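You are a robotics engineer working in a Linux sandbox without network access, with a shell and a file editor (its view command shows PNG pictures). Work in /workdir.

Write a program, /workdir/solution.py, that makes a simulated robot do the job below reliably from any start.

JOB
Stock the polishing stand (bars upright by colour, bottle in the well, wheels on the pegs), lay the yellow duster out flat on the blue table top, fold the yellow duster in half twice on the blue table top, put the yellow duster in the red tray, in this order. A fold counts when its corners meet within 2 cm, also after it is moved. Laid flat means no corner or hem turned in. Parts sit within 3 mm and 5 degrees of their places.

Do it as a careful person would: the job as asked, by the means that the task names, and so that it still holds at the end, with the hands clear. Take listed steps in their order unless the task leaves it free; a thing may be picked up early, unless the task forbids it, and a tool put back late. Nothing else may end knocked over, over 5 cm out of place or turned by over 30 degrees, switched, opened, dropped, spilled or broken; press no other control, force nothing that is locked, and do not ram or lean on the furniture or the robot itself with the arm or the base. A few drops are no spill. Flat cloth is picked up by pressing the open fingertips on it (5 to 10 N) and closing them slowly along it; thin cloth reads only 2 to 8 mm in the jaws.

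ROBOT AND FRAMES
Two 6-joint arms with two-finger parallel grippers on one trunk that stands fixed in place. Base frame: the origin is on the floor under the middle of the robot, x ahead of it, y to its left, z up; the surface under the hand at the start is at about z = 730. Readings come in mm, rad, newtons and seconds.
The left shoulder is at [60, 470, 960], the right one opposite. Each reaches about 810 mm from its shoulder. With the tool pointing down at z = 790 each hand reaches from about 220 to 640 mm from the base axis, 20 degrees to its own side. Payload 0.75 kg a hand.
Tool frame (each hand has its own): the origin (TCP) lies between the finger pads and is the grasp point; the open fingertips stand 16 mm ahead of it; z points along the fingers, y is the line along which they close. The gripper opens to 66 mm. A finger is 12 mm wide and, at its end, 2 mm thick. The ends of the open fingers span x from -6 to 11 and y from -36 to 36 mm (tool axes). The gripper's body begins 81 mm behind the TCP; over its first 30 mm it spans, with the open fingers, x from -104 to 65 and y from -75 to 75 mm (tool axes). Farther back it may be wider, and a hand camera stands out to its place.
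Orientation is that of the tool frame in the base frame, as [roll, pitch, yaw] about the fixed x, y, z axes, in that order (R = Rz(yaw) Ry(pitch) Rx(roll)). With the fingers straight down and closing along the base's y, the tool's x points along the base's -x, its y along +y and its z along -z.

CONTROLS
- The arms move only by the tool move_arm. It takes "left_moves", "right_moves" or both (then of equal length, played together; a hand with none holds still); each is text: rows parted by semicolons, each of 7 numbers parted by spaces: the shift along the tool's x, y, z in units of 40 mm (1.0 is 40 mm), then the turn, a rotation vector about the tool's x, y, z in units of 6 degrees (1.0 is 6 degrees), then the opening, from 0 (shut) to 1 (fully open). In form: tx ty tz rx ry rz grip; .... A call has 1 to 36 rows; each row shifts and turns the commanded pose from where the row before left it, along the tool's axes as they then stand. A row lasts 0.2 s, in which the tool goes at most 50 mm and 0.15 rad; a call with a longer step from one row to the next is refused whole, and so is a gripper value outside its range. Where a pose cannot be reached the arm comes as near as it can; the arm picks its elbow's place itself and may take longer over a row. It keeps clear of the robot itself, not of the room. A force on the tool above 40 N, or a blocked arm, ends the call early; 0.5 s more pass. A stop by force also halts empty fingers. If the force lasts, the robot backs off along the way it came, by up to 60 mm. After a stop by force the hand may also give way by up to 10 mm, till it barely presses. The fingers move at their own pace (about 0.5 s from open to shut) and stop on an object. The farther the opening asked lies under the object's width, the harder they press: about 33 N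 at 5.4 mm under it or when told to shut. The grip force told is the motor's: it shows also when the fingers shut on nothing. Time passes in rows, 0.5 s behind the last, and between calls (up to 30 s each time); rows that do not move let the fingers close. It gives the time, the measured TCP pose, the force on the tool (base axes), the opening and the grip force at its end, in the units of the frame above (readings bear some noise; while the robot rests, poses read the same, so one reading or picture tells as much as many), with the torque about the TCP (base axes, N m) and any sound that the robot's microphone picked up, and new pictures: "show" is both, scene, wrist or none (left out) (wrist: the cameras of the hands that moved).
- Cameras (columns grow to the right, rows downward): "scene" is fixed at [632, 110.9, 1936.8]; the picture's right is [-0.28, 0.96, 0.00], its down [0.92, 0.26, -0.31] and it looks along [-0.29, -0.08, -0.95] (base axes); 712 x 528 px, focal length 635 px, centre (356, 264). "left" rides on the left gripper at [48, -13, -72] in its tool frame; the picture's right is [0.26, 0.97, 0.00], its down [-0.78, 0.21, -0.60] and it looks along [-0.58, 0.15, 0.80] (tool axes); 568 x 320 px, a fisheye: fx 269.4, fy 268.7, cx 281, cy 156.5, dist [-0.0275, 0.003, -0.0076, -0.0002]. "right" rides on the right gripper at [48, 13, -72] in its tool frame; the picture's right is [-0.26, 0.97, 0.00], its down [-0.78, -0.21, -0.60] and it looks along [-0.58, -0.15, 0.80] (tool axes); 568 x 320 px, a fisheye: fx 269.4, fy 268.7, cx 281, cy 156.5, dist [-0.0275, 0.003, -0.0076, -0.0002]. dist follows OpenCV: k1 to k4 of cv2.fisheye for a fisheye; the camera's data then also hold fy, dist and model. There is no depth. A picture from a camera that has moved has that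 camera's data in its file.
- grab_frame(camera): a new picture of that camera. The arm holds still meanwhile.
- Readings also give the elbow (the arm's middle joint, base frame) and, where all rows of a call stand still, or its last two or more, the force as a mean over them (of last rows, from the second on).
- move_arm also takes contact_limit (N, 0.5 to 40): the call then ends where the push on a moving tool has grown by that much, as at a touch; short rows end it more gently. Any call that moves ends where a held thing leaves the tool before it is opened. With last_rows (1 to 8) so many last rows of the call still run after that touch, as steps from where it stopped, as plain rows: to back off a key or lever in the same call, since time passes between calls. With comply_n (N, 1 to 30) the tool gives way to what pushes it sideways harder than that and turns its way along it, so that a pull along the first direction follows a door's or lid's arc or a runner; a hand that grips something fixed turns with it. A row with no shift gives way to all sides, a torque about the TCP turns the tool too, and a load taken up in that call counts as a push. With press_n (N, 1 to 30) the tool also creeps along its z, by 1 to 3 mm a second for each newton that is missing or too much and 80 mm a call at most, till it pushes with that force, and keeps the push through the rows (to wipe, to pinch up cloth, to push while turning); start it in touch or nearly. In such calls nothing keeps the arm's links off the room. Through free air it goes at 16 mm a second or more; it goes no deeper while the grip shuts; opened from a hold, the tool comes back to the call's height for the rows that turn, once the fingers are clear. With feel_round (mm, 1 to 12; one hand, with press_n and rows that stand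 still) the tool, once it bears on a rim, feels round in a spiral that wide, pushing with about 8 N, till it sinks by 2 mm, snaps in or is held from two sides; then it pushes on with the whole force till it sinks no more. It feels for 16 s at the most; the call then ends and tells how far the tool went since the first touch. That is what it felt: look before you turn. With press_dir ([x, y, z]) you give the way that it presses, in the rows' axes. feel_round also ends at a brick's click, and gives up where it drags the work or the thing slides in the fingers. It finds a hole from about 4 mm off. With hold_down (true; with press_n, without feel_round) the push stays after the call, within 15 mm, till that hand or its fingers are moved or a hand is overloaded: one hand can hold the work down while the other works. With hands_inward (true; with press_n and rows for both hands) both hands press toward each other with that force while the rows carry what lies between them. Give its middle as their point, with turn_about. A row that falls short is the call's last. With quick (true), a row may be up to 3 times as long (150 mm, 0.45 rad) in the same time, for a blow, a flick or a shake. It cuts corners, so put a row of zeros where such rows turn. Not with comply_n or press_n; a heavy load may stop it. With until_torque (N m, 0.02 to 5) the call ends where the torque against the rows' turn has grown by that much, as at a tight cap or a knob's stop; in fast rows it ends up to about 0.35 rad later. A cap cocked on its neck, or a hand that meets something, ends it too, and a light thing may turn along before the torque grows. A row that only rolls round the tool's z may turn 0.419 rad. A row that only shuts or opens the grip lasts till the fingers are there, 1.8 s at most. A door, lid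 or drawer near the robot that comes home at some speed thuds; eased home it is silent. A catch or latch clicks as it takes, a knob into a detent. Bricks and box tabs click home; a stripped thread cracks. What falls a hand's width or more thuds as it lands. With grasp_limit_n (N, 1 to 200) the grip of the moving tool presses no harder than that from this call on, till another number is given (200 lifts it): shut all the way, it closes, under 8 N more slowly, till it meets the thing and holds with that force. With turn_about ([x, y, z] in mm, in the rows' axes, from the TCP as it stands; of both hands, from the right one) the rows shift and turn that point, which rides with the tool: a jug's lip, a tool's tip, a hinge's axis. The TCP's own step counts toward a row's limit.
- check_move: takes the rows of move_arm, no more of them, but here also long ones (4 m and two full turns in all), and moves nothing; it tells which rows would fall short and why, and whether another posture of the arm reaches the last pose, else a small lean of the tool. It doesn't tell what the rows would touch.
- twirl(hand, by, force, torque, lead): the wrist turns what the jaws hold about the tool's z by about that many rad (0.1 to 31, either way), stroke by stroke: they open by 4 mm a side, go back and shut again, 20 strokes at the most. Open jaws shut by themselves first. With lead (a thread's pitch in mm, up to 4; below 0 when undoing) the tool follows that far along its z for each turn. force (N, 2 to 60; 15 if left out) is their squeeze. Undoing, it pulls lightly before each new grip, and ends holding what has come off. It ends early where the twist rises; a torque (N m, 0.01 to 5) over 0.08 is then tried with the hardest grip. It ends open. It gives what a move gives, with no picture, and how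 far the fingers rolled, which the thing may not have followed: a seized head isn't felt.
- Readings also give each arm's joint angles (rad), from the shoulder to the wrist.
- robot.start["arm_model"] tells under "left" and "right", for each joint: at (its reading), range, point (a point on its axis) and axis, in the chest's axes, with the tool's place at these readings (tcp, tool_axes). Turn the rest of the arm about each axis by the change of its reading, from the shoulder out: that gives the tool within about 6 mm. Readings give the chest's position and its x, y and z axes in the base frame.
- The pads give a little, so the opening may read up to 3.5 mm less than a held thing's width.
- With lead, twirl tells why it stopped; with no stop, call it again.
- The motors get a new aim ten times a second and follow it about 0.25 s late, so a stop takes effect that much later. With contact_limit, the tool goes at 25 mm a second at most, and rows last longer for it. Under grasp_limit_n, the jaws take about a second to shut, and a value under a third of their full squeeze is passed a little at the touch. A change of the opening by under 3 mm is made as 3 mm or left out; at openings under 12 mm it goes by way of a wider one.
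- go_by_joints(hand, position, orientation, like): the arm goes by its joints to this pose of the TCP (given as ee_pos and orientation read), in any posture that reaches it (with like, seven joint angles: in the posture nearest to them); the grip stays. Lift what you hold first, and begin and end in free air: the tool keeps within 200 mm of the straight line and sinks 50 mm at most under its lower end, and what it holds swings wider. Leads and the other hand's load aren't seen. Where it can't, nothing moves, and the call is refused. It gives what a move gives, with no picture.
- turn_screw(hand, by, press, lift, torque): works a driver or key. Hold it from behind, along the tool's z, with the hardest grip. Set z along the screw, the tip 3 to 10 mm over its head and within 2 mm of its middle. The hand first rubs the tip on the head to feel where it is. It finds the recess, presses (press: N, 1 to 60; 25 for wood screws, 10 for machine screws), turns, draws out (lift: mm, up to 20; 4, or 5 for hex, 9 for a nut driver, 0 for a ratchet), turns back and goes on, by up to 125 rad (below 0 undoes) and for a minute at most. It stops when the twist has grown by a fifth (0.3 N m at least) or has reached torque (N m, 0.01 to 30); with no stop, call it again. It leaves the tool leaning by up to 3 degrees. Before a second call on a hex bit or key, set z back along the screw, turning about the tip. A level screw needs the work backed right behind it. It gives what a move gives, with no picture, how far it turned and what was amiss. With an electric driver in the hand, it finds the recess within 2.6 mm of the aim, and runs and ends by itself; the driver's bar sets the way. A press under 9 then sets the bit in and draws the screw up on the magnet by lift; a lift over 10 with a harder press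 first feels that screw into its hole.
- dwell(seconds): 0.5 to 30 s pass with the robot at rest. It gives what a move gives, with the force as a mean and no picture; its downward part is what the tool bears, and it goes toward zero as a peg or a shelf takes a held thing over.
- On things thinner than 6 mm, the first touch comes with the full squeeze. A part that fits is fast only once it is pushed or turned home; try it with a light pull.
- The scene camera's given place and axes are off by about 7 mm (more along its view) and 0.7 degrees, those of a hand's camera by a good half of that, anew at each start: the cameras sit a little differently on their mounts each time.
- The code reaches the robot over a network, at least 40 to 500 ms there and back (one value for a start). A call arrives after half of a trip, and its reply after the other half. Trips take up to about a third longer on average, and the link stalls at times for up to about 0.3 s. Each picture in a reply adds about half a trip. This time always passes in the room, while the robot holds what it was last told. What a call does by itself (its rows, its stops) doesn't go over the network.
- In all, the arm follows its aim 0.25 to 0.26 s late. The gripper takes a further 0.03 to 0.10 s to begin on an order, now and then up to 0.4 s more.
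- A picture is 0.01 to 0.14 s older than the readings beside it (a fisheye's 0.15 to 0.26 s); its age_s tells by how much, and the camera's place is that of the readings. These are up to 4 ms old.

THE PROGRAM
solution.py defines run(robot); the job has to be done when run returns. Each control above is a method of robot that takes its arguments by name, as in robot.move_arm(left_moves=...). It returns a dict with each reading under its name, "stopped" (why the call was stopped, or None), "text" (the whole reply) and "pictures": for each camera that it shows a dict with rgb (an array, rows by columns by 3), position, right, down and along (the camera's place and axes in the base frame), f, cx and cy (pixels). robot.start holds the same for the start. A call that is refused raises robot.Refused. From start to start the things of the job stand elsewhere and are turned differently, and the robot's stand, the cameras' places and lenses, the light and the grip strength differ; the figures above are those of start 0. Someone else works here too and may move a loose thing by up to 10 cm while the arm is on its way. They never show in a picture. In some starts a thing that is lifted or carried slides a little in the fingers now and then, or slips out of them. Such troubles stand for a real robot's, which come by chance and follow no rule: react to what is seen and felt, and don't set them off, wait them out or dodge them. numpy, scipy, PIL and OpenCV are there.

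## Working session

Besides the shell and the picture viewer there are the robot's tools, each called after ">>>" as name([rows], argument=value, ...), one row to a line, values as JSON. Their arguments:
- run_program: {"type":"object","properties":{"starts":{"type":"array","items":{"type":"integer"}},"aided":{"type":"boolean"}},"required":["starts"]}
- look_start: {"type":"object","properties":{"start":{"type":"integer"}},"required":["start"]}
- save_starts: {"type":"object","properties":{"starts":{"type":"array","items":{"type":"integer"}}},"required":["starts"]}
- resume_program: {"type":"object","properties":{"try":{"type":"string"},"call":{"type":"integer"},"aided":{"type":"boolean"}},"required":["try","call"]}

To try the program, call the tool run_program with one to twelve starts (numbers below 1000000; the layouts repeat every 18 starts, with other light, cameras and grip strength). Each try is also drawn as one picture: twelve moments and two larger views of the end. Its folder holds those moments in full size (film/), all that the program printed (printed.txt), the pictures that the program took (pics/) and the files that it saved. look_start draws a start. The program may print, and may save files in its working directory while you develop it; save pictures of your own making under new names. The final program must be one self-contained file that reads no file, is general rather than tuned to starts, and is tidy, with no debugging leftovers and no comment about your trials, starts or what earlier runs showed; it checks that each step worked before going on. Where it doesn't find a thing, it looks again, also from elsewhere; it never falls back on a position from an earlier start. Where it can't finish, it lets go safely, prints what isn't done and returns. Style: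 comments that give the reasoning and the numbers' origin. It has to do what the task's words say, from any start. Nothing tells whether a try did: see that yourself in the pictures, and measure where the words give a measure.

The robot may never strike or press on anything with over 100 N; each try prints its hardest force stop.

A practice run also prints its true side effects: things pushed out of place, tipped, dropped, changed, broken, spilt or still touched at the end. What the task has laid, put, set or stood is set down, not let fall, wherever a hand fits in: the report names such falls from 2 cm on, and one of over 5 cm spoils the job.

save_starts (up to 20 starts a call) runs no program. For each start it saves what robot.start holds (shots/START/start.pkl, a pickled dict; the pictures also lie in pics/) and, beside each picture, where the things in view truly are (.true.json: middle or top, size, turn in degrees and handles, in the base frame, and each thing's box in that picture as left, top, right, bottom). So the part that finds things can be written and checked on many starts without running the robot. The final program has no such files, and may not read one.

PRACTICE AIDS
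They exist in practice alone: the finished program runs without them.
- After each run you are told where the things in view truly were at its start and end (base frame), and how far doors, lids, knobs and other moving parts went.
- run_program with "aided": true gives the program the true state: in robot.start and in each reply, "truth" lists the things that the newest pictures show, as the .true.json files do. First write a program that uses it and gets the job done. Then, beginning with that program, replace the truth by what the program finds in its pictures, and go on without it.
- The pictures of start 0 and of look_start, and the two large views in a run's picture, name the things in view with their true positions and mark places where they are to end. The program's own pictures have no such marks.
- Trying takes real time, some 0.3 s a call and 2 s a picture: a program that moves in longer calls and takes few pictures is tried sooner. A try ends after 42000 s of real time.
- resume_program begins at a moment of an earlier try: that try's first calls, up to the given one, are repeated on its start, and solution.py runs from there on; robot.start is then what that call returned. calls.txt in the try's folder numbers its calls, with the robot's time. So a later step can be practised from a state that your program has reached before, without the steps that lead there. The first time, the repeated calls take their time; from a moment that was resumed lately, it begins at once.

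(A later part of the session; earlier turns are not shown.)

```bash
cd /workdir && cat src/20_vision.py
```

```text
# ---------------------------------------------------------------- cameras and edge fitting

class Lens:
    """Maps between a camera's own frame and its pixels (pinhole, or OpenCV's fisheye)."""

    def __init__(self, picture):
        self.focal = np.array([picture["f"], picture.get("fy", picture["f"])])
        self.centre = np.array([picture["cx"], picture["cy"]], float)
        self.dist = picture.get("dist")

    def stretch(self, angle):
        return np.polyval([*self.dist[::-1], 1.0], angle * angle)

    def pixels(self, X):
        if self.dist is None:
            return X[..., :2] / X[..., 2:] * self.focal + self.centre
        radius = np.hypot(X[..., 0], X[..., 1]) + 1e-9
        angle = np.minimum(np.arctan2(radius, X[..., 2]), 1.4)      # the model turns back beyond 80 degrees
        return X[..., :2] * (angle * self.stretch(angle) / radius)[..., None] * self.focal + self.centre

    def rays(self, pixels):
        m = (np.asarray(pixels, float) - self.centre) / self.focal
        if self.dist is None:
            return unit(np.concatenate([m, np.ones_like(m[..., :1])], -1))
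        radius = norm(m) + 1e-9
        angle = radius
        for _ in range(6):
            angle = radius / self.stretch(angle)
        return np.concatenate([m * (np.sin(angle) / radius)[..., None], np.cos(angle)[..., None]], -1)


def given_pose(picture):
    axes = np.array([picture["right"], picture["down"], picture["along"]], float).T
    return Pose(picture["position"], Rotation.from_matrix(axes).as_matrix())


class View:
    """A picture with its camera's pose; `clear` marks the pixels that nothing of the robot covers."""

    def __init__(self, picture, pose):
        self.picture, self.rgb = picture, np.asarray(picture["rgb"], np.float32)
        self.lens, self.pose = Lens(picture), pose
        self.clear = np.ones(self.rgb.shape[:2], bool)
        self.blurred = {}
        smooth = cv2.GaussianBlur(self.rgb, (0, 0), 0.7)
        logs = np.log(smooth + 4)
        self.light = smooth.mean(2)
        self.chroma = np.dstack([logs[..., 0] - logs[..., 1], logs[..., 2] - logs[..., 1]])

    def project(self, points, pose=None):
        pose = pose or self.pose
        return self.lens.pixels((np.asarray(points, float) - pose.p) @ pose.R)

    def lift(self, pixels, height):
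        """The points `height` over the table that show at these pixels."""
        rays = self.lens.rays(pixels) @ self.pose.R.T
        return self.pose.p + rays * (TABLE_Z + height - self.pose.p[2]) / np.minimum(rays[..., 2:], -1e-3)

    def spots(self, height=0.0):
        """The same for every pixel of the picture."""
        return self.lift(np.indices(self.clear.shape)[::-1].transpose(1, 2, 0), height)

    def colours(self, pixels, blur=0.6):
        if blur not in self.blurred:
            self.blurred[blur] = cv2.GaussianBlur(self.rgb, (0, 0), blur)
        where = [pixels[..., 1], pixels[..., 0]]
        return np.stack([map_coordinates(self.blurred[blur][..., k], where, order=1, mode="nearest")
                         for k in range(3)], -1)

    def shows(self, pixels, border=3):
        rows, columns = self.clear.shape
        x, y = np.rint(pixels[..., 0]).astype(int), np.rint(pixels[..., 1]).astype(int)
        inside = (x >= border) & (x < columns - border) & (y >= border) & (y < rows - border)
        return inside & self.clear[y.clip(0, rows - 1), x.clip(0, columns - 1)]

    def silhouette(self, points):
        """Mask of the convex body that the points span."""
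        mask = np.zeros(self.clear.shape, np.uint8)
        pixels = np.clip(self.project(points), -2000, 2000)
        cv2.fillConvexPoly(mask, cv2.convexHull(np.rint(pixels * 8).astype(np.int32)), 1, shift=3)
        return mask > 0

    def cover(self, points, margin=2):
        self.clear = self.clear & ~grown(self.silhouette(points), margin)

    def table_chroma(self, region):
        """The blue top is the commonest bluish thing in a region of the table: take that colour."""
        chroma = self.chroma[region & self.clear]
        bluish = chroma[:, 1] - chroma[:, 0]
        low, high = np.percentile(bluish, (60, 92))
        return np.median(chroma[(bluish >= low) & (bluish <= high)], 0)

    def painted(self, colour):
        """Mask of one colour. Its limits lie between the clusters of log(R/G) and log(B/G), taken
        against the blue top's own, which cancels the light's and the camera's cast."""
        u, v = (self.chroma - self.reference).transpose(2, 0, 1)
        if colour == "blue":
            mask = (v - u > 0.24) & (u < -0.1)
        elif colour == "green":
            mask = (u < -0.15) & (v < -0.3)
        elif colour == "brown":
            mask = (u > 0.42) & (u < 0.8) & (v < -0.55 * u) & (v > -1.25 * u)
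        elif colour == "red":
            mask = (u > 0.65) & (v > -0.55 * u)
        elif colour == "yellow":
            mask = (v < -0.55) & (u > 0.1) & (v < -1.5 * u)
        else:
            mask = (np.hypot(u - 0.19, v + 0.22) < 0.16)        # grey or white
        return mask & (self.light > 22) & self.clear


def grown(mask, pixels):
    """A mask widened by so many pixels, or narrowed if the number is negative."""
    disc = cv2.getStructuringElement(cv2.MORPH_ELLIPSE, (2 * abs(pixels) + 1,) * 2)
    return (cv2.dilate if pixels > 0 else cv2.erode)(mask.astype(np.uint8), disc) > 0


def blobs(mask, least):
    """Connected pieces of a mask with at least so many pixels, largest first."""
    count, labels, stats, _ = cv2.connectedComponentsWithStats(mask.astype(np.uint8))
    order = sorted(range(1, count), key=lambda k: -stats[k, cv2.CC_STAT_AREA])
    return [labels == k for k in order if stats[k, cv2.CC_STAT_AREA] >= least]


def mask_pixels(mask):
    return np.argwhere(mask)[:, ::-1].astype(float)


# An edge model is an array with one row per sample: point, direction across the edge, direction
# along it, and the mix of R, G, B that rises across it (all zero: any change of colour will do).
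RED, GREEN, BLUE = (1, 0, 0), (0, 1, 0), (0, 0, 1)
BLUISH, LIGHT, ANY = (-1.5, 0, 1.5), (0.4, 0.4, 0.4), (0, 0, 0)


def edge_line(a, b, across, mix, step=4.0):
    a, b = np.array(a, float), np.array(b, float)
    count = max(2, int(norm(b - a) / step))
    parts = (np.arange(count) + 1.0) / (count + 1)
    return np.c_[a + parts[:, None] * (b - a), np.tile([*across, *unit(b - a), *mix], (count, 1))]


def edge_box(x0, x1, y0, y1, z, mix, inward, step=4.0):
    """A level rectangle whose colour rises inward (1) or outward (-1)."""
    corners = np.array([(x0, y0, z), (x1, y0, z), (x1, y1, z), (x0, y1, z)], float)
    return np.vstack([edge_line(a, b, inward * np.cross(UP, unit(b - a)), mix, step)
                      for a, b in zip(corners, np.roll(corners, -1, 0))])


def ring(radius, z, count=32):
    angles = np.arange(count) * 2 * np.pi / count
    return np.c_[radius * np.cos(angles), radius * np.sin(angles), np.full(count, float(z))]


def edge_ring(centre, radius, mix, inward, count=32):
    out = ring(1.0, 0.0, count)
    return np.c_[centre + radius * out, -inward * out, np.cross(UP, out), np.tile(mix, (count, 1))]


def edge_pixels(view, seen_from, edges):
    """Pixels and unit normals of the edges for a camera at `seen_from` in the edges' own frame."""
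    pixels = view.project(edges[:, :3], seen_from)
    along = unit(view.project(edges[:, :3] + 0.1 * edges[:, 6:9], seen_from) - pixels)
    normals = np.c_[-along[:, 1], along[:, 0]]
    across = view.project(edges[:, :3] + 0.1 * edges[:, 3:6], seen_from) - pixels
    return pixels, normals * np.where(np.sum(normals * across, 1) < 0, -1, 1)[:, None]


class Matches:
    """For each edge sample, the nearest strong edge of the right kind within `reach` pixels."""

    def __init__(self, view, seen_from, edges, reach):
        pixels, normals = edge_pixels(view, seen_from, edges)
        shown = view.shows(pixels)
        edges, pixels, normals = edges[shown], pixels[shown], normals[shown]
        offsets = np.arange(-reach - 1, reach + 1.1, 0.5)
        colours = view.colours(pixels[:, None] + offsets[:, None] * normals[:, None], max(0.6, reach / 6))
        change, offsets = colours[:, 2:] - colours[:, :-2], offsets[1:-1]
        mixes = edges[:, None, 9:12]
        rise = np.where(mixes.any(-1), np.sum(change * mixes, -1), norm(change) / 1.5)
        peaks = (rise[:, 1:-1] >= rise[:, :-2]) & (rise[:, 1:-1] >= rise[:, 2:])
        best = np.argmax(peaks * rise[:, 1:-1] * np.exp(-0.5 * (offsets[1:-1] / reach) ** 2), 1) + 1
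        before, top, after = (rise[np.arange(len(rise)), best + k] for k in (-1, 0, 1))
        found = (top >= before) & (top >= after) & (top > 6 / max(1.0, reach / 5))   # 6 levels a pixel beat the grain
        shift = offsets[best] + 0.25 * (before - after) / np.minimum(before - 2 * top + after, -1e-6)
        self.view, self.sought = view, len(edges)
        self.points, self.normals = edges[found, :3], normals[found]
        self.pixels = (pixels + shift[:, None] * normals)[found]

    def misses(self, seen_from):
        return np.sum((self.view.project(self.points, seen_from) - self.pixels) * self.normals, 1)

    def hits(self, seen_from, within=0.9):
        return int(np.sum(np.abs(self.misses(seen_from)) < within))


def softened(misses, scale):
    """Residuals whose squares follow Cauchy's loss, so that wrong matches count little."""
    return scale * np.sign(misses) * np.sqrt(np.log1p((misses / scale) ** 2))


def fit_edges(view, edges, seen_from, spread, reaches=(8, 5, 3, 2)):
    """Fit numbers x, each about as large as `spread` says, until the edges lie on the picture's.

    seen_from(x) is the camera's pose in the edges' frame; `edges` may be a function of that pose.
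    Returns x, the count of samples that agree and the count that were in view.
    """
    spread = np.asarray(spread, float)
    x, matches = np.zeros(len(spread)), None
    for reach in reaches:
        matches = Matches(view, seen_from(x), edges(seen_from(x)) if callable(edges) else edges, reach)
        x = least_squares(lambda v: np.r_[softened(matches.misses(seen_from(v)), reach / 4), v / spread],
                          x, x_scale=spread, max_nfev=10).x
    return x, matches.hits(seen_from(x)), matches.sought


def edge_score(view, seen_from, edges, blur=2.0):
    """How well signed edges agree with the picture: a broad measure for coarse searches."""
    pixels, normals = edge_pixels(view, seen_from, edges)
    change = view.colours(pixels + 1.5 * blur * normals, blur) - view.colours(pixels - 1.5 * blur * normals, blur)
    return float(np.sum(np.tanh(np.sum(change * edges[:, 9:12], 1) / 40) * view.shows(pixels)))
```

```bash
cd /workdir && grep -E "CLOTH|DID|HEM|LOST" runs/030_start0/out.txt | cut -c1-175; echo; grep -E "CLOTH" runs/028_start4/out.txt | cut -c1-175 | head -30
```

```text
[179 363s 362w] SPREAD? CLOTH [[527, 59, 1], [508, -37, 3], [458, 104, 69], [561, 197, 1]] sides [98, 164, 155, 142] top 69.00 open 0.30
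[186 390s 425w] hung! CLOTH [[280, -113, 162], [256, -155, 382], [258, -185, 142], [263, -58, 47]] sides [225, 242, 159, 129] top 404.00 open 0.15
[189 404s 459w] DID T
[191 408s 463w] SPREAD? CLOTH [[470, 125, 3], [597, 154, 9], [490, 42, 10], [346, 28, 1]] sides [130, 155, 145, 157] top 34.00 open 0.36
[191 408s 464w] HEM [342.3  24.9] [472.9  54.2] 0.46 TW
[203 455s 649w] sheet CLOTH [[680, 67, 256], [688, 91, 77], [712, -49, 46], [688, -50, 310]] sides [181, 145, 265, 129] top 316.00 open 0.13
[205 464s 690w] laid CLOTH [[281, 76, 2], [401, 93, 7], [520, 31, 6], [309, -59, 1]] sides [121, 134, 229, 138] top 35.00 open 0.45
[207 475s 724w] DID TW
[210 484s 731w] SPREAD? CLOTH [[281, 80, 2], [402, 94, 8], [520, 31, 6], [295, -77, 1]] sides [122, 134, 250, 158] top 38.00 open 0.48
[210 484s 732w] HEM [519.8  28.4] [289.5 -84.4] 0.87 TWS
[222 519s 812w] sheet CLOTH [[267, -47, 26], [232, 222, 43], [261, 192, 297], [247, -57, 253]] sides [272, 257, 253, 228] top 297.00 open 0.14
[226 530s 844w] laid CLOTH [[354, -71, 1], [339, 219, 11], [594, 191, 23], [586, 14, 1]] sides [291, 257, 179, 247] top 29.00 open 0.79
[228 535s 854w] DID TWS
[231 545s 862w] SPREAD? CLOTH [[355, -71, 1], [336, 218, 11], [598, 206, 25], [586, 14, 1]] sides [290, 263, 194, 246] top 29.00 open 0.81
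[231 545s 862w] HEM [336.2 219.6] [350.9 -70.2] 0.84 TWSL
[243 580s 967w] sheet CLOTH [[636, -60, 263], [633, 223, 265], [629, 199, 1], [632, -57, 24]] sides [283, 265, 257, 239] top 277.00 open 0.13
[245 588s 1008w] laid CLOTH [[296, -66, 3], [289, 218, 45], [516, 212, 24], [500, -46, 7]] sides [287, 228, 259, 205] top 45.00 open 0.84
[247 594s 1026w] DID TWSL
[250 605s 1034w] SPREAD? CLOTH [[277, -69, 1], [254, 224, 5], [516, 212, 24], [500, -46, 7]] sides [294, 263, 259, 224] top 24.00 open 0.88
[250 605s 1034w] HEM [250.5 224.3] [276.7 -67.7] 0.89 TWSLL
[262 644s 1166w] sheet CLOTH [[635, -71, 274], [633, 209, 258], [658, 177, 9], [627, -85, 32]] sides [280, 252, 265, 243] top 285.00 open 0.14
[264 652s 1202w] laid CLOTH [[296, -57, 4], [289, 209, 16], [538, 226, 21], [509, -28, 2]] sides [266, 250, 256, 215] top 29.00 open 0.92
[266 657s 1214w] DID TWSLL
[269 668s 1222w] SPREAD? CLOTH [[285, -66, 3], [266, 220, 1], [537, 224, 22], [510, -28, 2]] sides [287, 272, 254, 228] top 22.00 open 0.96
[269 668s 1224w] HEM [541.2 220.9] [542.  -11.9] 0.54 TWSLLS
[281 709s 1363w] sheet CLOTH [[208, -92, 38], [269, 187, 22], [248, 204, 285], [226, -33, 236]] sides [286, 264, 243, 207] top 294.00 open 0.12
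[285 721s 1409w] laid CLOTH [[356, -95, 2], [346, 199, 1], [585, 181, 14], [529, -18, 12]] sides [294, 240, 207, 190] top 31.00 open 0.79
[287 726s 1420w] DID TWSLLS
[290 736s 1428w] SPREAD? CLOTH [[356, -95, 2], [347, 199, 1], [605, 194, 26], [529, -18, 12]] sides [294, 259, 226, 190] top 31.00 open 0.81
[290 736s 1428w] HEM [354.  -95.8] [345.8 199.8] 0.34 TWSLLSL
[302 770s 1531w] sheet CLOTH [[627, -64, 268], [627, 216, 246], [658, 214, 16], [589, -52, 13]] sides [281, 232, 275, 258] top 280.00 open 0.10
[304 778s 1564w] laid CLOTH [[303, -63, 2], [278, 223, 13], [529, 246, 22], [522, -13, 1]] sides [287, 252, 260, 225] top 27.00 open 0.89
[306 783s 1574w] DID TWSLLSL
[309 794s 1582w] SPREAD? CLOTH [[285, -61, 3], [254, 225, 5], [529, 244, 22], [522, -13, 1]] sides [288, 276, 258, 242] top 22.00 open 0.96
[309 794s 1582w] HEM [250.9 223.4] [284.5 -61. ] 0.51 TWSLLSLL
[321 833s 1689w] sheet CLOTH [[633, -68, 266], [641, 219, 258], [626, 201, 6], [604, -59, 29]] sides [287, 253, 262, 239] top 278.00 open 0.11
[323 841s 1726w] laid CLOTH [[301, -56, 4], [292, 215, 10], [537, 229, 20], [518, -36, 1]] sides [271, 246, 266, 218] top 25.00 open 0.91
[325 846s 1735w] DID TWSLLSLL
[328 857s 1743w] SPREAD? CLOTH [[282, -65, 1], [276, 225, 1], [534, 226, 22], [518, -36, 1]] sides [290, 259, 263, 238] top 22.00 open 0.94
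[328 857s 1746w] HEM [269.1 221.9] [269.9 -23.1] 0.74 TWSLLSLLS
[340 902s 1854w] sheet CLOTH [[250, -71, 271], [248, 204, 275], [290, 205, 27], [257, -57, 31]] sides [275, 252, 264, 241] top 290.00 open 0.12
[344 914s 1886w] laid CLOTH [[563, -54, 5], [591, 200, 3], [344, 221, 1], [373, -53, 21]] sides [256, 248, 276, 191] top 21.00 open 0.84
[346 919s 1895w] DID TWSLLSLLS

[219 0s 2w] state CLOTH [[508, -26, 14], [288, -11, 5], [301, 277, 14], [478, 198, 2]] sides [221, 288, 194, 226] top 24.00 open 0.80
[231 476s 147w] sheet CLOTH [[666, -25, 12], [629, -7, 243], [627, 258, 252], [648, 255, 21]] sides [235, 265, 232, 281] top 279.00 open 0.13
[233 483s 192w] laid CLOTH [[535, -43, 7], [273, -23, 19], [282, 261, 7], [544, 248, 1]] sides [263, 284, 262, 291] top 31.00 open 0.89
[237 493s 212w] state CLOTH [[537, -44, 6], [252, -32, 3], [256, 250, 3], [541, 248, 1]] sides [285, 282, 285, 292] top 11.00 open 0.98
[249 534s 370w] sheet CLOTH [[667, -11, 3], [633, -15, 257], [625, 259, 249], [646, 271, 19]] sides [256, 274, 231, 283] top 277.00 open 0.14
[251 542s 413w] laid CLOTH [[541, -36, 7], [287, -30, 21], [279, 261, 5], [543, 257, 1]] sides [254, 292, 264, 293] top 34.00 open 0.91
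[255 551s 430w] state CLOTH [[541, -36, 7], [265, -29, 3], [254, 260, 5], [542, 257, 1]] sides [276, 289, 288, 293] top 16.00 open 0.98
[267 583s 564w] sheet CLOTH [[662, -42, 7], [637, -10, 252], [633, 255, 271], [645, 223, 1]] sides [248, 266, 272, 266] top 275.00 open 0.15
[269 591s 606w] laid CLOTH [[548, -49, 18], [289, -23, 20], [294, 253, 28], [575, 230, 1]] sides [260, 276, 283, 281] top 35.00 open 0.95
[273 600s 618w] state CLOTH [[548, -49, 18], [269, -26, 1], [286, 261, 9], [575, 230, 1]] sides [280, 288, 291, 281] top 18.00 open 0.98
[285 640s 765w] sheet CLOTH [[667, -34, 31], [627, 15, 244], [625, 229, 255], [639, 251, 20]] sides [222, 214, 236, 287] top 278.00 open 0.14
[287 648s 804w] laid CLOTH [[533, -59, 17], [271, -4, 22], [278, 232, 15], [566, 230, 1]] sides [268, 236, 288, 291] top 38.00 open 0.92
[291 657s 818w] state CLOTH [[533, -59, 17], [259, -20, 1], [277, 255, 9], [566, 230, 1]] sides [277, 276, 290, 291] top 17.00 open 0.97
[303 689s 964w] sheet CLOTH [[655, -8, 10], [641, -2, 240], [639, 264, 260], [590, 258, 25]] sides [231, 267, 240, 274] top 277.00 open 0.11
[305 697s 1008w] laid CLOTH [[538, -28, 7], [290, -21, 7], [292, 265, 18], [541, 266, 1]] sides [248, 286, 250, 294] top 28.00 open 0.88
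[309 706s 1025w] state CLOTH [[538, -29, 7], [294, -19, 1], [258, 257, 1], [540, 264, 1]] sides [244, 278, 282, 293] top 26.00 open 0.91
[321 746s 1258w] sheet CLOTH [[658, -41, 41], [648, -4, 226], [633, 266, 268], [630, 241, 9]] sides [189, 274, 260, 285] top 274.00 open 0.10
[323 754s 1301w] laid CLOTH [[499, -59, 17], [285, -15, 1], [293, 261, 26], [543, 227, 1]] sides [219, 277, 254, 290] top 33.00 open 0.85
[327 763s 1320w] state CLOTH [[499, -59, 17], [285, -15, 6], [257, 268, 2], [542, 226, 1]] sides [219, 284, 288, 289] top 27.00 open 0.89
[341 802s 1446w] state CLOTH [[481, -54, 11], [261, 1, 2], [251, 271, 1], [537, 233, 1]] sides [227, 270, 289, 293] top 26.00 open 0.89
```

```bash
cd /workdir
echo "030_start0/ck269.pkl" >> dev/resume.txt; ls runs/030_start0/ck*; python3 - <<'E'
import sys; sys.path.insert(0,'/workdir/dev')
from off import *
v=load('/workdir/runs/030_start0/v269.pkl')
print([t for t in v.truth if t['name']=='yellow duster'])
E
cat > dev/main_g1.py <<'E'
def state(w, tag):
    w.look(); return cloth_truth(w, tag)
def side_peek(w, arm, spot, yaw, lean):
    try: return peek(w, arm, spot, yaw, lean, 45)
    except Exception: note(traceback.format_exc())
def dab(w, arm, start, end, hold=0, opening=0., h=5):
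    way = unit(end - start)
    pose = w.pinch_pose(arm, end, left_of(way), (0, 15, -15), 14)
    back = np.r_[start - end, 0]
    w.fly(arm, hovering(pose.moved(back), 60), opening=opening)
    w.go(arm, pose.moved(back).raised(h + 6), speed=15)
    w.play({arm: [pose.moved(back).raised(h)]})
    w.go(arm, pose.raised(h), speed=8)
    note('swept', tips(arm))
    w.press(arm, 4, h)
    note('pressed', tips(arm))
    state(w, 'pressing')
    if hold: w.robot.dwell(seconds=hold)
    w.go(arm, hovering(arm.pose, 70), speed=15)
def run(robot):
    w = restore(Folder, robot, resumed(robot))
    try:
        c = state(w, 'start')
        L, R = w.left, w.right
        side_peek(w, L, c[2, :2], -30, 0); side_peek(w, L, c[2, :2], -80, 30)
        side_peek(w, R, c[3, :2], 60, 30)
        w.park()
        w.robot.dwell(seconds=30); c = state(w, 'after 30 s')
        mid = c[:, :2].mean(0); out = unit(c[2, :2] - mid); tip = c[2, :2].copy()
        dab(w, L, tip - 40 * out, tip + 3 * out); side_peek(w, L, c[2, :2], -80, 30); w.park(); c = state(w, 'dabbed')
        w.robot.dwell(seconds=10); c = state(w, 'after 10 s'); tip = c[2, :2].copy()
        dab(w, L, tip - 30 * out, tip - 5 * out, 20); side_peek(w, L, c[2, :2], -80, 30); w.park(); c = state(w, 'dabbed 20 s')
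        # lift the turned-under corner by a pinch beside it
        out = unit(c[3, :2] - mid); spot = c[3, :2] - 25 * out
        pose = w.pinch_pose(L, spot, out, (0, 15, -15, 30, -30, 45, -45)) ; arm = L
        if pose is None: arm = R; pose = w.pinch_pose(R, spot, out, (0, 15, -15, 30, -30, 45, -45))
        w.pinch(arm, pose); state(w, 'pinched')
        w.go(arm, arm.pose.raised(60), speed=12); state(w, 'lifted')
        side_peek(w, w.other(arm), c[3, :2], 60 if arm is L else -60, 45); w.park(w.other(arm))
        w.go(arm, arm.pose.moved(np.r_[25 * out, -25]), arm.pose.moved(np.r_[0 * out, -55]), speed=10); w.let_go(arm); w.park(); c = state(w, 'relaid')
        side_peek(w, R, c[3, :2], 60, 30); w.park()
    except Exception:
        note(traceback.format_exc())
E
./b.sh main_g1; grep -n "def hovering" -A8 src/50_stock.py
```

```text
runs/030_start0/ck178.pkl
runs/030_start0/ck179.pkl
runs/030_start0/ck191.pkl
runs/030_start0/ck210.pkl
runs/030_start0/ck231.pkl
runs/030_start0/ck250.pkl
runs/030_start0/ck269.pkl
runs/030_start0/ck290.pkl
runs/030_start0/ck309.pkl
runs/030_start0/ck328.pkl
[{'name': 'yellow duster', 'centre': [407.0, 83.0, 732.0], 'corners': [[266.0, 220.0, 731.0], [285.0, -66.0, 733.0], [526.0, -51.0, 731.0], [533.0, 232.0, 740.0]], 'top_z': 752.0, 'own_corners': [[285.0, -66.0, 733.0], [266.0, 220.0, 731.0], [537.0, 224.0, 752.0], [510.0, -28.0, 732.0]], 'lies_open': 0.96}]
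34:def hovering(tool, height):
35-    """The tool drawn back along the fingers till their tips are so high over the table."""
36-    tips = tool((TIP_X, 0, TIP))[2] - TABLE_Z
37-    return tool.backed(max(0.0, height - tips) / -tool.R[2, 2])
38-
39-
40-class Seat:
41-    """A part's place. `rim` is how far over it the part meets the pocket, well or peg."""
42-
```

>>> resume_program(try="030_start0", call=269, aided=true)

```text
start 0: the program ran to its end; ended at 868 s after 54 calls; force stops 1, the hardest at 42 N; side effects: none; picture: runs/031_start0/film.png
truly, at the start (base frame, mm): compound bar middle [380.0, -221.0, 766.0], turned -118.0 degrees; compound bar middle [386.0, -277.0, 766.0], turned 44.0 degrees; compound bar middle [316.0, 28.0, 766.0], turned 109.0 degrees; felt wheel middle [332.0, -69.0, 739.0], turned 58.0 degrees; felt wheel middle [305.0, -216.0, 739.0], turned 76.0 degrees; felt wheel middle [303.0, -331.0, 739.0], turned 110.0 degrees; polish bottle middle [433.0, -381.0, 770.0], turned -48.0 degrees; yellow duster middle [505.0, 97.0, 750.0], its own corners [[527.0, 59.0, 731.0], [508.0, -37.0, 733.0], [458.0, 104.0, 799.0], [561.0, 197.0, 731.0]], 30% lying open; blue table top top [493.0, 80.0, 730.0], turned 90.0 degrees; red tray top [450.0, 375.0, 734.0], turned 90.0 degrees; red tray middle [450.0, 375.0, 742.0], turned -90.0 degrees
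truly, at the end (base frame, mm): compound bar middle [562.0, -142.0, 774.0], turned -91.0 degrees; compound bar middle [563.0, -201.0, 774.0], turned 90.0 degrees; compound bar middle [562.0, -262.0, 774.0], turned 89.0 degrees; felt wheel middle [501.0, -146.0, 747.0], turned 20.0 degrees; felt wheel middle [500.0, -314.0, 747.0], turned 46.0 degrees; felt wheel middle [500.0, -230.0, 747.0], turned 102.0 degrees; polish bottle middle [561.0, -330.0, 778.0], turned 3.0 degrees; yellow duster middle [460.0, 89.0, 733.0], its own corners [[333.0, -58.0, 733.0], [322.0, 234.0, 731.0], [597.0, 215.0, 752.0], [534.0, -19.0, 733.0]], 89% lying open; blue table top top [493.0, 80.0, 730.0], turned 90.0 degrees; red tray top [450.0, 375.0, 734.0], turned 90.0 degrees; brown spares box left lid wing middle [332.0, -685.0, 731.0], turned to 0.0 degrees (shut 90.0, open 0.0); white tray middle [192.0, 682.0, 740.0], turned 0.0 degrees; brown spares box lid flap middle [428.0, -587.0, 731.0], turned to 0.0 degrees (shut 90.0, open 0.0); brown spares box lid middle [428.0, -688.0, 731.0], turned to 0.0 degrees (shut 90.0, open 0.0); brown spares box left back ear middle [322.0, -795.0, 731.0], turned to 0.0 degrees (shut 90.0, open 0.0); brown spares box back wall middle [428.0, -795.0, 731.0], turned to -0.0 degrees (shut 90.0, open 0.0)
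truly, parts that move: brown spares box left lid wing turns from 90 (shut) to 0 (open) degrees: 0 at the start, 0 to 0 on the way, 0 at the end; brown spares box lid flap turns from 90 (shut) to 0 (open) degrees: 0 at the start, 0 to 0 on the way, 0 at the end; brown spares box lid turns from 90 (shut) to 0 (open) degrees: 0 at the start, 0 to 0 on the way, 0 at the end; brown spares box left back ear turns from 90 (shut) to 0 (open) degrees: 0 at the start, 0 to 0 on the way, 0 at the end; brown spares box back wall turns from 90 (shut) to 0 (open) degrees: -0 at the start, -0 to -0 on the way, -0 at the end; brown spares box right lid wing turns from 90 (shut) to 0 (open) degrees: 0 at the start, 0 to 0 on the way, 0 at the end
```

```bash
cd /workdir; cut -c1-190 runs/031_start0/out.txt; python3 dev/raw.py 3 1.0 031:all
```

```text
[0 0s 866w] resumed /workdir/runs/030_start0/ck269.pkl 0.37
[270 0s 867w] start CLOTH [[285, -66, 3], [266, 220, 1], [537, 224, 22], [510, -28, 2]] sides [287, 272, 254, 228] top 22.00 open 0.96
[271 674s 870w] TEXT stops so far: 1, the hardest at 42 N
[273 680s 875w] TEXT stops so far: 1, the hardest at 42 N
[275 686s 879w] TEXT stops so far: 1, the hardest at 42 N
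[277 691s 883w] TEXT stops so far: 1, the hardest at 42 N
[278 722s 900w] TEXT stops so far: 1, the hardest at 42 N
[279 722s 901w] after 30 s CLOTH [[285, -66, 3], [266, 220, 1], [537, 224, 22], [510, -28, 2]] sides [287, 272, 254, 228] top 22.00 open 0.96
[280 728s 904w] TEXT stops so far: 1, the hardest at 42 N
[281 730s 905w] TEXT stops so far: 1, the hardest at 42 N
[282 731s 906w] TEXT stops so far: 1, the hardest at 42 N
[283 733s 911w] TEXT stops so far: 1, the hardest at 42 N
[283 733s 911w] swept [538.8 223.5 733.5]
[284 735s 915w] TEXT stops so far: 1, the hardest at 42 N
[284 735s 915w] pressed [540.8 223.  733.4]
[285 735s 917w] pressing CLOTH [[296, -44, 3], [285, 246, 1], [565, 246, 24], [526, -13, 5]] sides [290, 281, 263, 232] top 24.00 open 0.97
[286 738s 921w] TEXT stops so far: 1, the hardest at 42 N
[287 741s 923w] TEXT stops so far: 1, the hardest at 42 N
[289 746s 927w] TEXT stops so far: 1, the hardest at 42 N
[290 746s 928w] dabbed CLOTH [[296, -44, 3], [285, 246, 1], [563, 245, 22], [526, -12, 5]] sides [290, 279, 260, 232] top 22.00 open 0.97
[291 758s 933w] TEXT stops so far: 1, the hardest at 42 N
[292 758s 934w] after 10 s CLOTH [[296, -44, 3], [285, 246, 1], [563, 245, 22], [526, -12, 5]] sides [290, 279, 260, 232] top 22.00 open 0.97
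[293 763s 937w] TEXT stops so far: 1, the hardest at 42 N
[294 766s 938w] TEXT stops so far: 1, the hardest at 42 N
[295 767s 940w] TEXT stops so far: 1, the hardest at 42 N
[296 769s 944w] TEXT stops so far: 1, the hardest at 42 N
[296 769s 944w] swept [559.  242.6 733.9]
[297 771s 950w] TEXT stops so far: 1, the hardest at 42 N
[297 771s 950w] pressed [562.1 241.6 733.4]
[298 771s 952w] pressing CLOTH [[305, -34, 3], [297, 257, 1], [579, 259, 20], [535, -3, 5]] sides [291, 283, 266, 232] top 20.00 open 0.97
[299 792s 1010w] TEXT stops so far: 1, the hardest at 42 N
[300 794s 1014w] TEXT stops so far: 1, the hardest at 42 N
[301 797s 1016w] TEXT stops so far: 1, the hardest at 42 N
[303 802s 1020w] TEXT stops so far: 1, the hardest at 42 N
[304 802s 1020w] dabbed 20 s CLOTH [[305, -33, 3], [298, 258, 1], [576, 255, 22], [535, -3, 5]] sides [291, 279, 262, 232] top 22.00 open 0.98
[305 808s 1023w] TEXT stops so far: 1, the hardest at 42 N
[306 810s 1025w] TEXT stops so far: 1, the hardest at 42 N
[307 811s 1026w] TEXT stops so far: 1, the hardest at 42 N
[308 814s 1031w] TEXT stops so far: 1, the hardest at 42 N
[308 814s 1031w] pressed left [518.3   8.9 735.4] [ 4.  -1.8  5.4] [-4.1  5.   8.4] heading -33.74 lean 24.00
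[309 826s 1069w] TEXT stops so far: 1, the hardest at 42 N
[309 826s 1069w] pinched left [ 6.5 -3.7  5.3] [ 2.6 -2.7  8.8] 5.00
[310 826s 1071w] pinched CLOTH [[321, -48, 2], [314, 245, 1], [594, 225, 21], [531, -18, 3]] sides [293, 281, 252, 212] top 22.00 open 0.90
[311 829s 1078w] TEXT stops so far: 1, the hardest at 42 N
[312 829s 1080w] lifted CLOTH [[327, -48, 1], [315, 245, 1], [598, 222, 19], [514, -13, 32]] sides [293, 285, 250, 193] top 58.00 open 0.85
[313 835s 1094w] TEXT stops so far: 1, the hardest at 42 N
[315 841s 1110w] TEXT stops so far: 1, the hardest at 42 N
[316 844s 1119w] TEXT stops so far: 1, the hardest at 42 N
[317 847s 1126w] TEXT stops so far: 1, the hardest at 42 N
[318 850s 1130w] TEXT stops so far: 1, the hardest at 42 N
[319 855s 1133w] TEXT stops so far: 1, the hardest at 42 N
[320 855s 1134w] relaid CLOTH [[333, -58, 3], [322, 234, 1], [597, 215, 22], [534, -19, 3]] sides [292, 276, 243, 205] top 22.00 open 0.89
[321 862s 1138w] TEXT stops so far: 1, the hardest at 42 N
[323 868s 1142w] TEXT stops so far: 1, the hardest at 42 N
```

View /workdir/v/a.png

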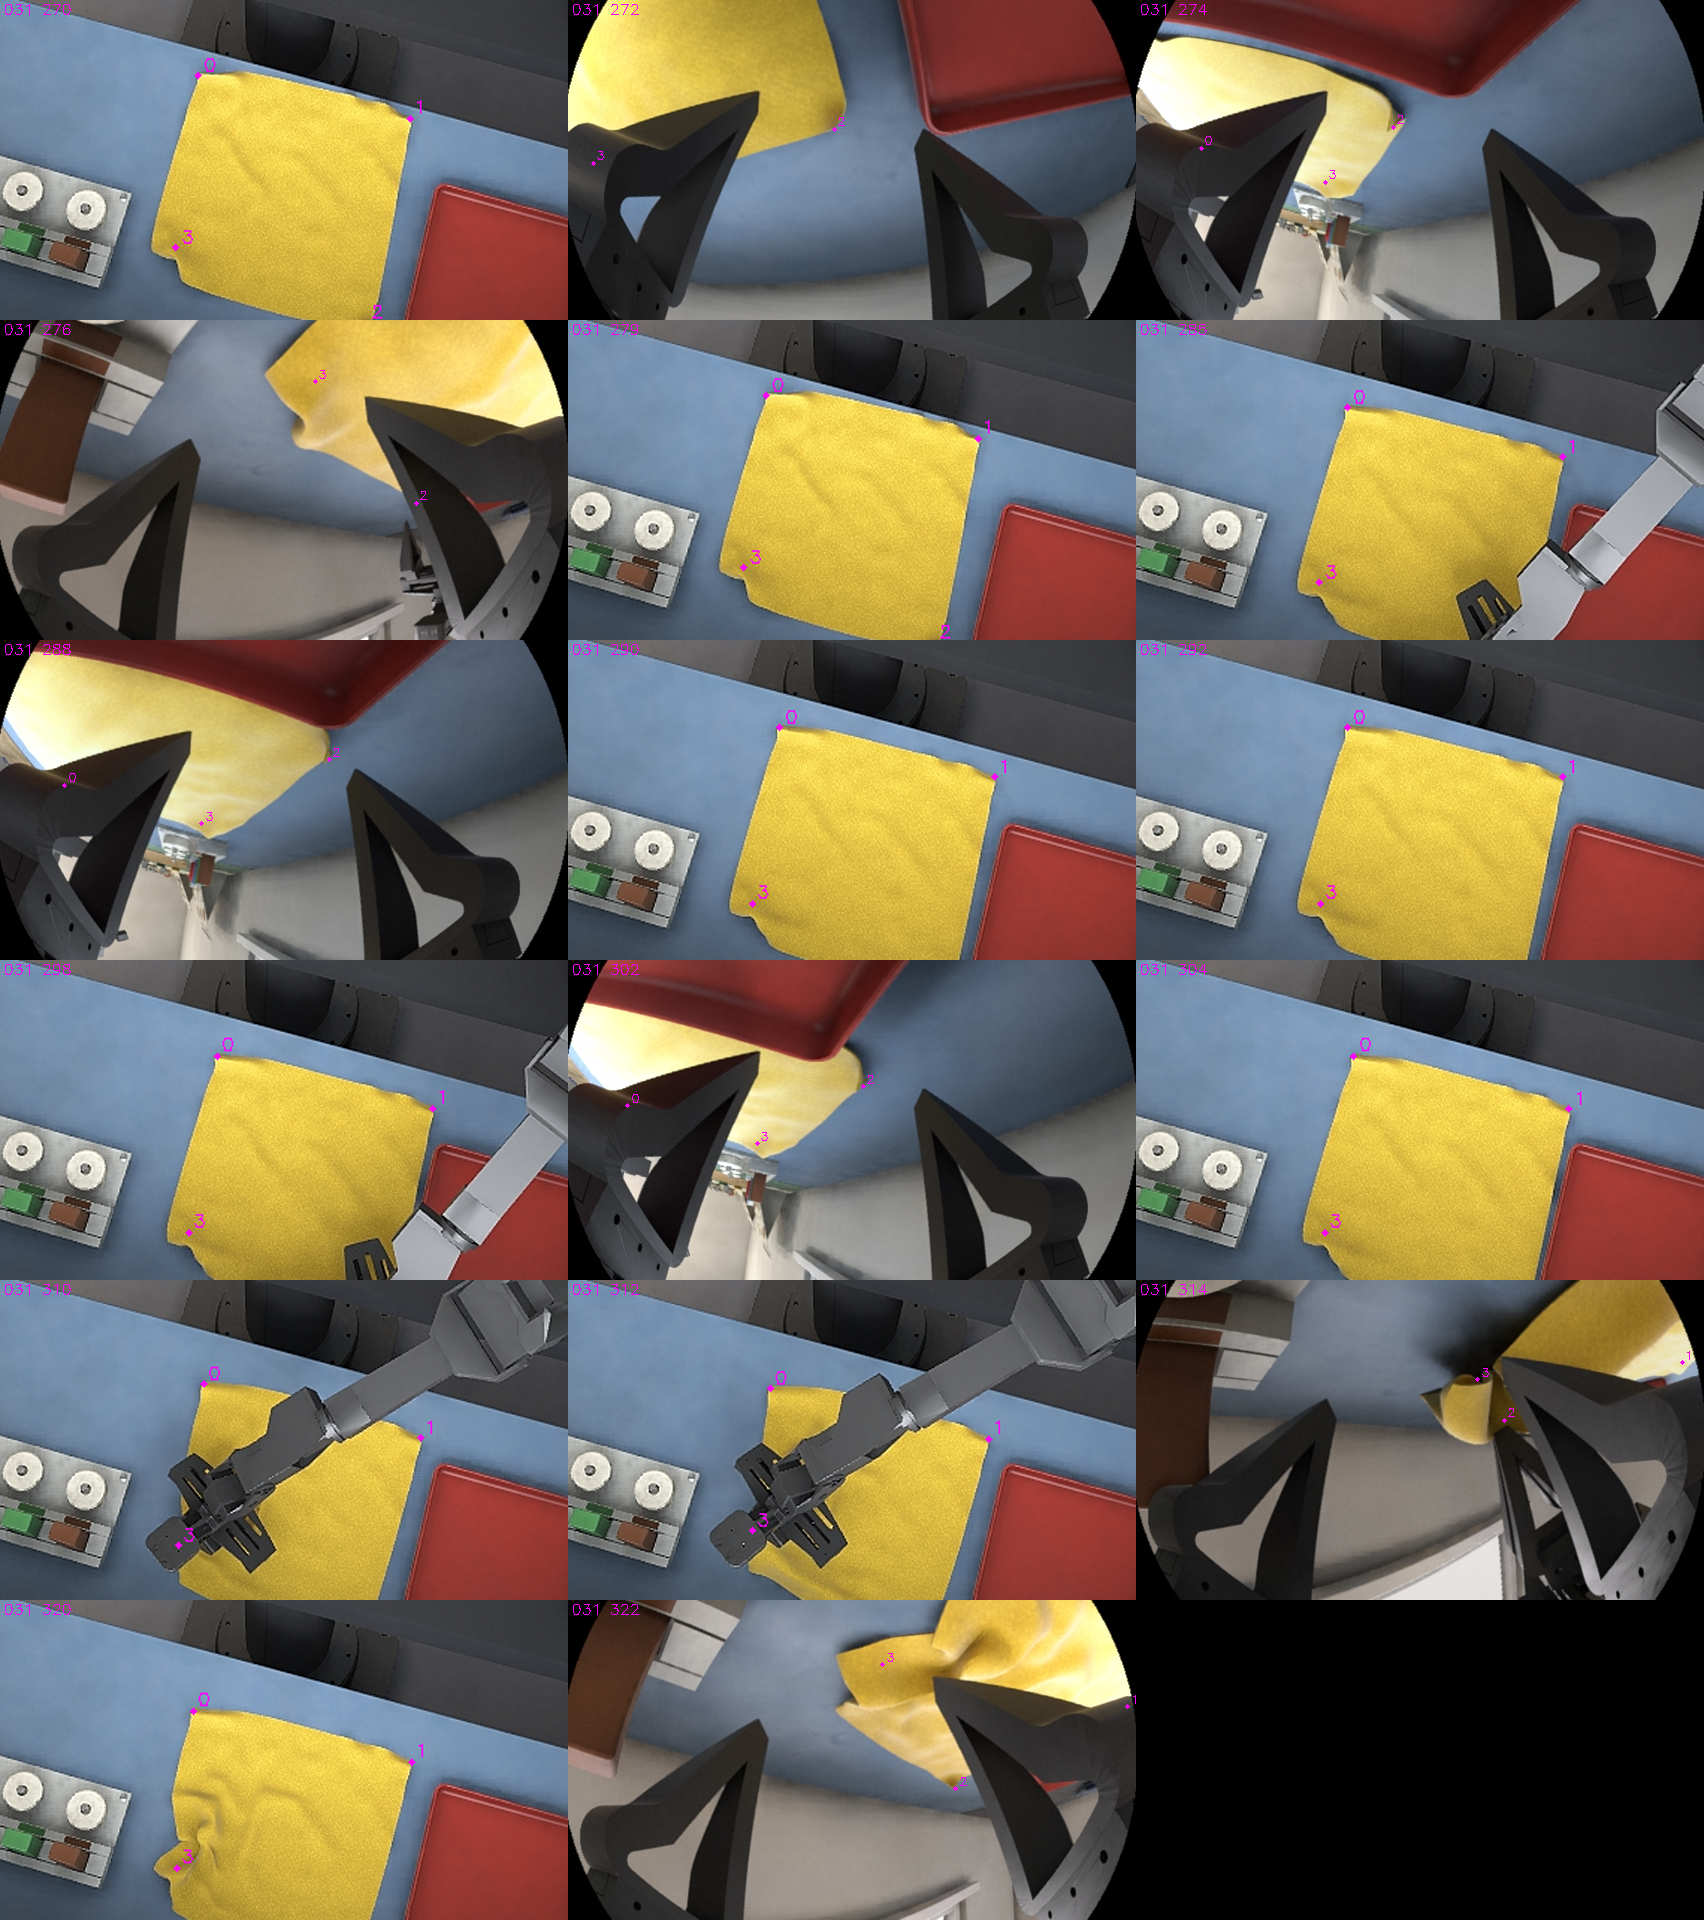

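```bash
cd /workdir && sed -i "s/'taken', 'stopped'))/'taken', 'stopped', 'stops so far'))/" dev/debug.py
cat > dev/main_g2.py <<'E'
def state(w, tag):
    w.look(); return cloth_truth(w, tag)
def side_peek(w, arm, spot, yaw, lean):
    try: return peek(w, arm, spot, yaw, lean, 45)
    except Exception: note(traceback.format_exc())
def iron2(w, arm, pin, out, wide=60., tilt=2.5):
    pose = w.pinch_pose(arm, pin + 7 * out, left_of(out), (0,), 14)
    axis = np.cross(np.r_[out, 0], UP)
    R = rot(tilt * DEG * axis) @ pose.R; pose = Pose(pose(PINCH) - R @ PINCH, R)
    w.fly(arm, hovering(pose, 75), opening=14)
    w.go(arm, hovering(pose, 18), speed=15); w.play({arm: [pose.raised(9)]}); w.press(arm, 5, 8)
    here = arm.pose; widths = np.arange(20, wide + 1, 5.)
    w.play({arm: [here.moved(np.r_[out * (k - 14) / 2, 0]) for k in widths]}, {arm: widths}, pressing=True, press_n=5, press_dir=list(arm.aim_R.T @ -UP))
    note('ironed', tips(arm)); state(w, 'ironing'); w.look(arm)
    w.go(arm, hovering(arm.pose, 70), speed=15)
def run(robot):
    w = restore(Folder, robot, resumed(robot))
    try:
        c = state(w, 'start')
        L, R = w.left, w.right
        mid = c[:, :2].mean(0); out = unit(c[2, :2] - mid); tip = c[2, :2].copy()
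        iron2(w, L, tip - 42 * out, out); side_peek(w, L, c[2, :2], -80, 30); w.park(); c = state(w, 'ironed')
        cloth = w.duster()
        corner = min(cloth.corners(), key=lambda k: norm(k.point - c[1, :2]))
        w.pinch(L, w.corner_pose(L, corner))
        spot = np.array([310., 130.])
        w.carry(L, [tips(L) + 200 * UP, at(spot + (60, 0), 420), at(spot, 440)], -30 * DEG)
        note('held', tips(L), L.pose.R[:, 2] * 10, L.q * 10)
        yaw = 60 * DEG
        for lean in (50, 45, 40, 35):
            Rr = hand_turn(yaw, lean * DEG); cam = at(spot - 260 * rot_z(yaw)[:2, 0], 300)
            pose = Pose(cam - Rr @ w.given['right'].p, Rr); note(lean, R.room(pose))
            if R.room(pose) > 0.02: break
        w.fly(R, pose, opening=66)
        for heading in (-30, 0, 30, 60, 90, -60, -90, -120, -150, -180):
            goal = tips_at(at(spot, 440), heading * DEG)
            if L.room(goal) < 0: note('no room', heading, L.room(goal)); continue
            w.play({L: L.swing(goal)}); w.robot.dwell(seconds=1)
            w.look(R); cloth_truth(w, 'turn %d' % heading)
    except Exception:
        note(traceback.format_exc())
E
./b.sh main_g2; cd dev; python3 - <<'E'
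from dry import *
w=restore('/workdir/runs/030_start0/ck269.pkl'); L,R=w.left,w.right
print(L.upper,L.fore,L.hand,L.low,L.high)
for spot in ([310.,130.],[300,150],[290,180]):
  print(spot,[round(L.room(tips_at(at(spot,440),h*DEG)),2) for h in (-180,-150,-90,0,60,90)])
spot=np.array([310.,130.]);yaw=60*DEG
for lean in (70,60,50,45,40,35):
    Rr = hand_turn(yaw, lean * DEG); cam = at(spot - 260 * rot_z(yaw)[:2, 0], 300)
    pose = Pose(cam - Rr @ w.given['right'].p, Rr); print(lean, R.room(pose),pose.p,R.solve(pose), w.obstacles().clearance(pose(hand_points(66))))
E
```

```text
305.9005067011168 300.0201659888882 199.82314680737068 [-3.  -1.7  0.5 -2.   0.2 -3. ] [3.  1.2 2.8 2.  2.1 3. ]
[310.0, 130.0] [np.float64(-0.06), np.float64(-0.07), np.float64(-0.1), np.float64(-0.09), np.float64(-0.07), np.float64(-0.06)]
[300, 150] [np.float64(0.03), np.float64(0.02), np.float64(0.01), np.float64(0.02), np.float64(0.03), np.float64(0.03)]
[290, 180] [np.float64(0.09), np.float64(0.09), np.float64(0.09), np.float64(0.09), np.float64(0.09), np.float64(0.09)]
70 -0.12161519294781398 [ 232.9  -28.7 1051.1] [ 1.3 -0.1  2.2 -2.1  0.3  2.2] 168.3146220137636
60 0.023250497823214283 [ 234.1  -26.6 1036.2] [ 1.3 -0.1  2.1 -1.1  0.2  1.2] 168.34546228876025
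50 0.16483588228987922 [ 234.   -26.8 1021.1] [ 1.3 -0.   2.  -0.5  0.4  0.6] 169.15580271029046
45 0.259647803710858 [ 233.4  -27.8 1013.6] [ 1.3 -0.   1.9 -0.3  0.5  0.5] 162.27670087393975
40 0.3584827372737424 [ 232.5  -29.3 1006.3] [ 1.3  0.   1.9 -0.3  0.6  0.4] 154.3546843507134
35 0.45855138742932416 [231.3 -31.4 999.1] [ 1.2  0.   1.8 -0.2  0.7  0.3] 146.69884988688693
```

```bash
cd /workdir && sed -i 's/np.array(\[310., 130.\])/np.array([300., 165.])/' dev/main_g2.py && ./b.sh main_g2
```

```text
(no output)
```

>>> resume_program(try="030_start0", call=269, aided=true)

```text
start 0: the program ran to its end; ended at 775 s after 51 calls; force stops 0; side effects: duster is still touched; picture: runs/032_start0/film.png
truly, at the start (base frame, mm): compound bar middle [380.0, -221.0, 766.0], turned -118.0 degrees; compound bar middle [386.0, -277.0, 766.0], turned 44.0 degrees; compound bar middle [316.0, 28.0, 766.0], turned 109.0 degrees; felt wheel middle [332.0, -69.0, 739.0], turned 58.0 degrees; felt wheel middle [305.0, -216.0, 739.0], turned 76.0 degrees; felt wheel middle [303.0, -331.0, 739.0], turned 110.0 degrees; polish bottle middle [433.0, -381.0, 770.0], turned -48.0 degrees; yellow duster middle [505.0, 97.0, 750.0], its own corners [[527.0, 59.0, 731.0], [508.0, -37.0, 733.0], [458.0, 104.0, 799.0], [561.0, 197.0, 731.0]], 30% lying open; blue table top top [493.0, 80.0, 730.0], turned 90.0 degrees; red tray top [450.0, 375.0, 734.0], turned 90.0 degrees; red tray middle [450.0, 375.0, 742.0], turned -90.0 degrees
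truly, at the end (base frame, mm): compound bar middle [562.0, -142.0, 774.0], turned -91.0 degrees; compound bar middle [563.0, -201.0, 774.0], turned 90.0 degrees; compound bar middle [562.0, -262.0, 774.0], turned 89.0 degrees; felt wheel middle [501.0, -146.0, 747.0], turned 20.0 degrees; felt wheel middle [500.0, -314.0, 747.0], turned 46.0 degrees; felt wheel middle [500.0, -230.0, 747.0], turned 102.0 degrees; polish bottle middle [561.0, -330.0, 778.0], turned 3.0 degrees; yellow duster middle [287.0, 163.0, 995.0], its own corners [[304.0, 222.0, 929.0], [321.0, 168.0, 1153.0], [332.0, 197.0, 935.0], [281.0, 131.0, 837.0]], 17% lying open; blue table top top [493.0, 80.0, 730.0], turned 90.0 degrees; red tray top [450.0, 375.0, 734.0], turned 90.0 degrees
truly, parts that move: brown spares box left lid wing turns from 90 (shut) to 0 (open) degrees: 0 at the start, 0 to 0 on the way, 0 at the end; brown spares box left back ear turns from 90 (shut) to 0 (open) degrees: 0 at the start, 0 to 0 on the way, 0 at the end; brown spares box lid turns from 90 (shut) to 0 (open) degrees: 0 at the start, 0 to 0 on the way, 0 at the end; brown spares box lid flap turns from 90 (shut) to 0 (open) degrees: 0 at the start, 0 to 0 on the way, 0 at the end; brown spares box back wall turns from 90 (shut) to 0 (open) degrees: -0 at the start, -0 to -0 on the way, -0 at the end; brown spares box right lid wing turns from 90 (shut) to 0 (open) degrees: 0 at the start, 0 to 0 on the way, 0 at the end
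```

```bash
cd /workdir && cut -c1-190 runs/032_start0/out.txt; python3 dev/raw.py 3 1.0 032:all
```

```text
[0 0s 1w] resumed /workdir/runs/030_start0/ck269.pkl 0.37
[270 0s 2w] start CLOTH [[285, -66, 3], [266, 220, 1], [537, 224, 22], [510, -28, 2]] sides [287, 272, 254, 228] top 22.00 open 0.96
[275 682s 17w] ironed [529.7 207.2 734.6]
[276 682s 19w] ironing CLOTH [[282, -67, 3], [266, 221, 1], [539, 221, 20], [510, -28, 2]] sides [288, 274, 251, 231] top 20.00 open 0.96
[282 694s 31w] ironed CLOTH [[282, -67, 3], [266, 221, 1], [541, 226, 19], [510, -28, 2]] sides [288, 276, 256, 231] top 20.00 open 0.97
[287 706s 44w] pressed left [284.2 205.8 732.5] [ 0.7 -0.3  2.5] [-1.6  2.4 11.1] heading -93.06 lean 0.00
[288 710s 55w] pinched left [ 0.8 -0.4  2.6] [-1.6  2.4  8.6] 2.20
[289 716s 74w] held [ 298.7  167.8 1168. ] [  0.3  -0.4 -10. ] [-9.   1.8  9.  -0.  20.1 -3.6]
[289 716s 74w] 50 0.21
[293 725s 97w] turn -30 CLOTH [[265, 143, 205], [289, 166, 422], [234, 139, 211], [355, 158, 104]] sides [220, 220, 163, 136] top 449.00 open 0.18
[296 730s 109w] turn 0 CLOTH [[277, 130, 211], [288, 161, 428], [252, 112, 216], [348, 186, 111]] sides [219, 221, 160, 135] top 455.00 open 0.18
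[299 735s 122w] turn 30 CLOTH [[297, 121, 209], [293, 152, 427], [286, 91, 215], [332, 203, 109]] sides [220, 221, 161, 134] top 453.00 open 0.18
[302 740s 138w] turn 60 CLOTH [[322, 126, 205], [302, 151, 425], [331, 93, 215], [303, 214, 107]] sides [222, 220, 165, 133] top 452.00 open 0.17
[305 745s 151w] turn 90 CLOTH [[337, 138, 207], [307, 150, 425], [360, 107, 216], [282, 207, 107]] sides [220, 220, 167, 133] top 453.00 open 0.18
[308 754s 175w] turn -60 CLOTH [[257, 130, 200], [292, 177, 422], [264, 168, 204], [346, 173, 105]] sides [230, 220, 129, 137] top 451.00 open 0.16
[311 759s 187w] turn -90 CLOTH [[247, 160, 202], [301, 183, 425], [268, 192, 206], [342, 150, 109]] sides [231, 222, 129, 133] top 454.00 open 0.16
[314 764s 199w] turn -120 CLOTH [[251, 188, 203], [310, 182, 425], [286, 204, 206], [331, 135, 109]] sides [230, 221, 127, 134] top 454.00 open 0.16
[317 769s 211w] turn -150 CLOTH [[271, 210, 199], [319, 175, 423], [308, 208, 204], [313, 124, 106]] sides [232, 222, 129, 133] top 452.00 open 0.16
[320 774s 223w] turn -180 CLOTH [[308, 222, 199], [321, 168, 423], [337, 198, 205], [277, 133, 107]] sides [231, 221, 132, 132] top 452.00 open 0.17
```

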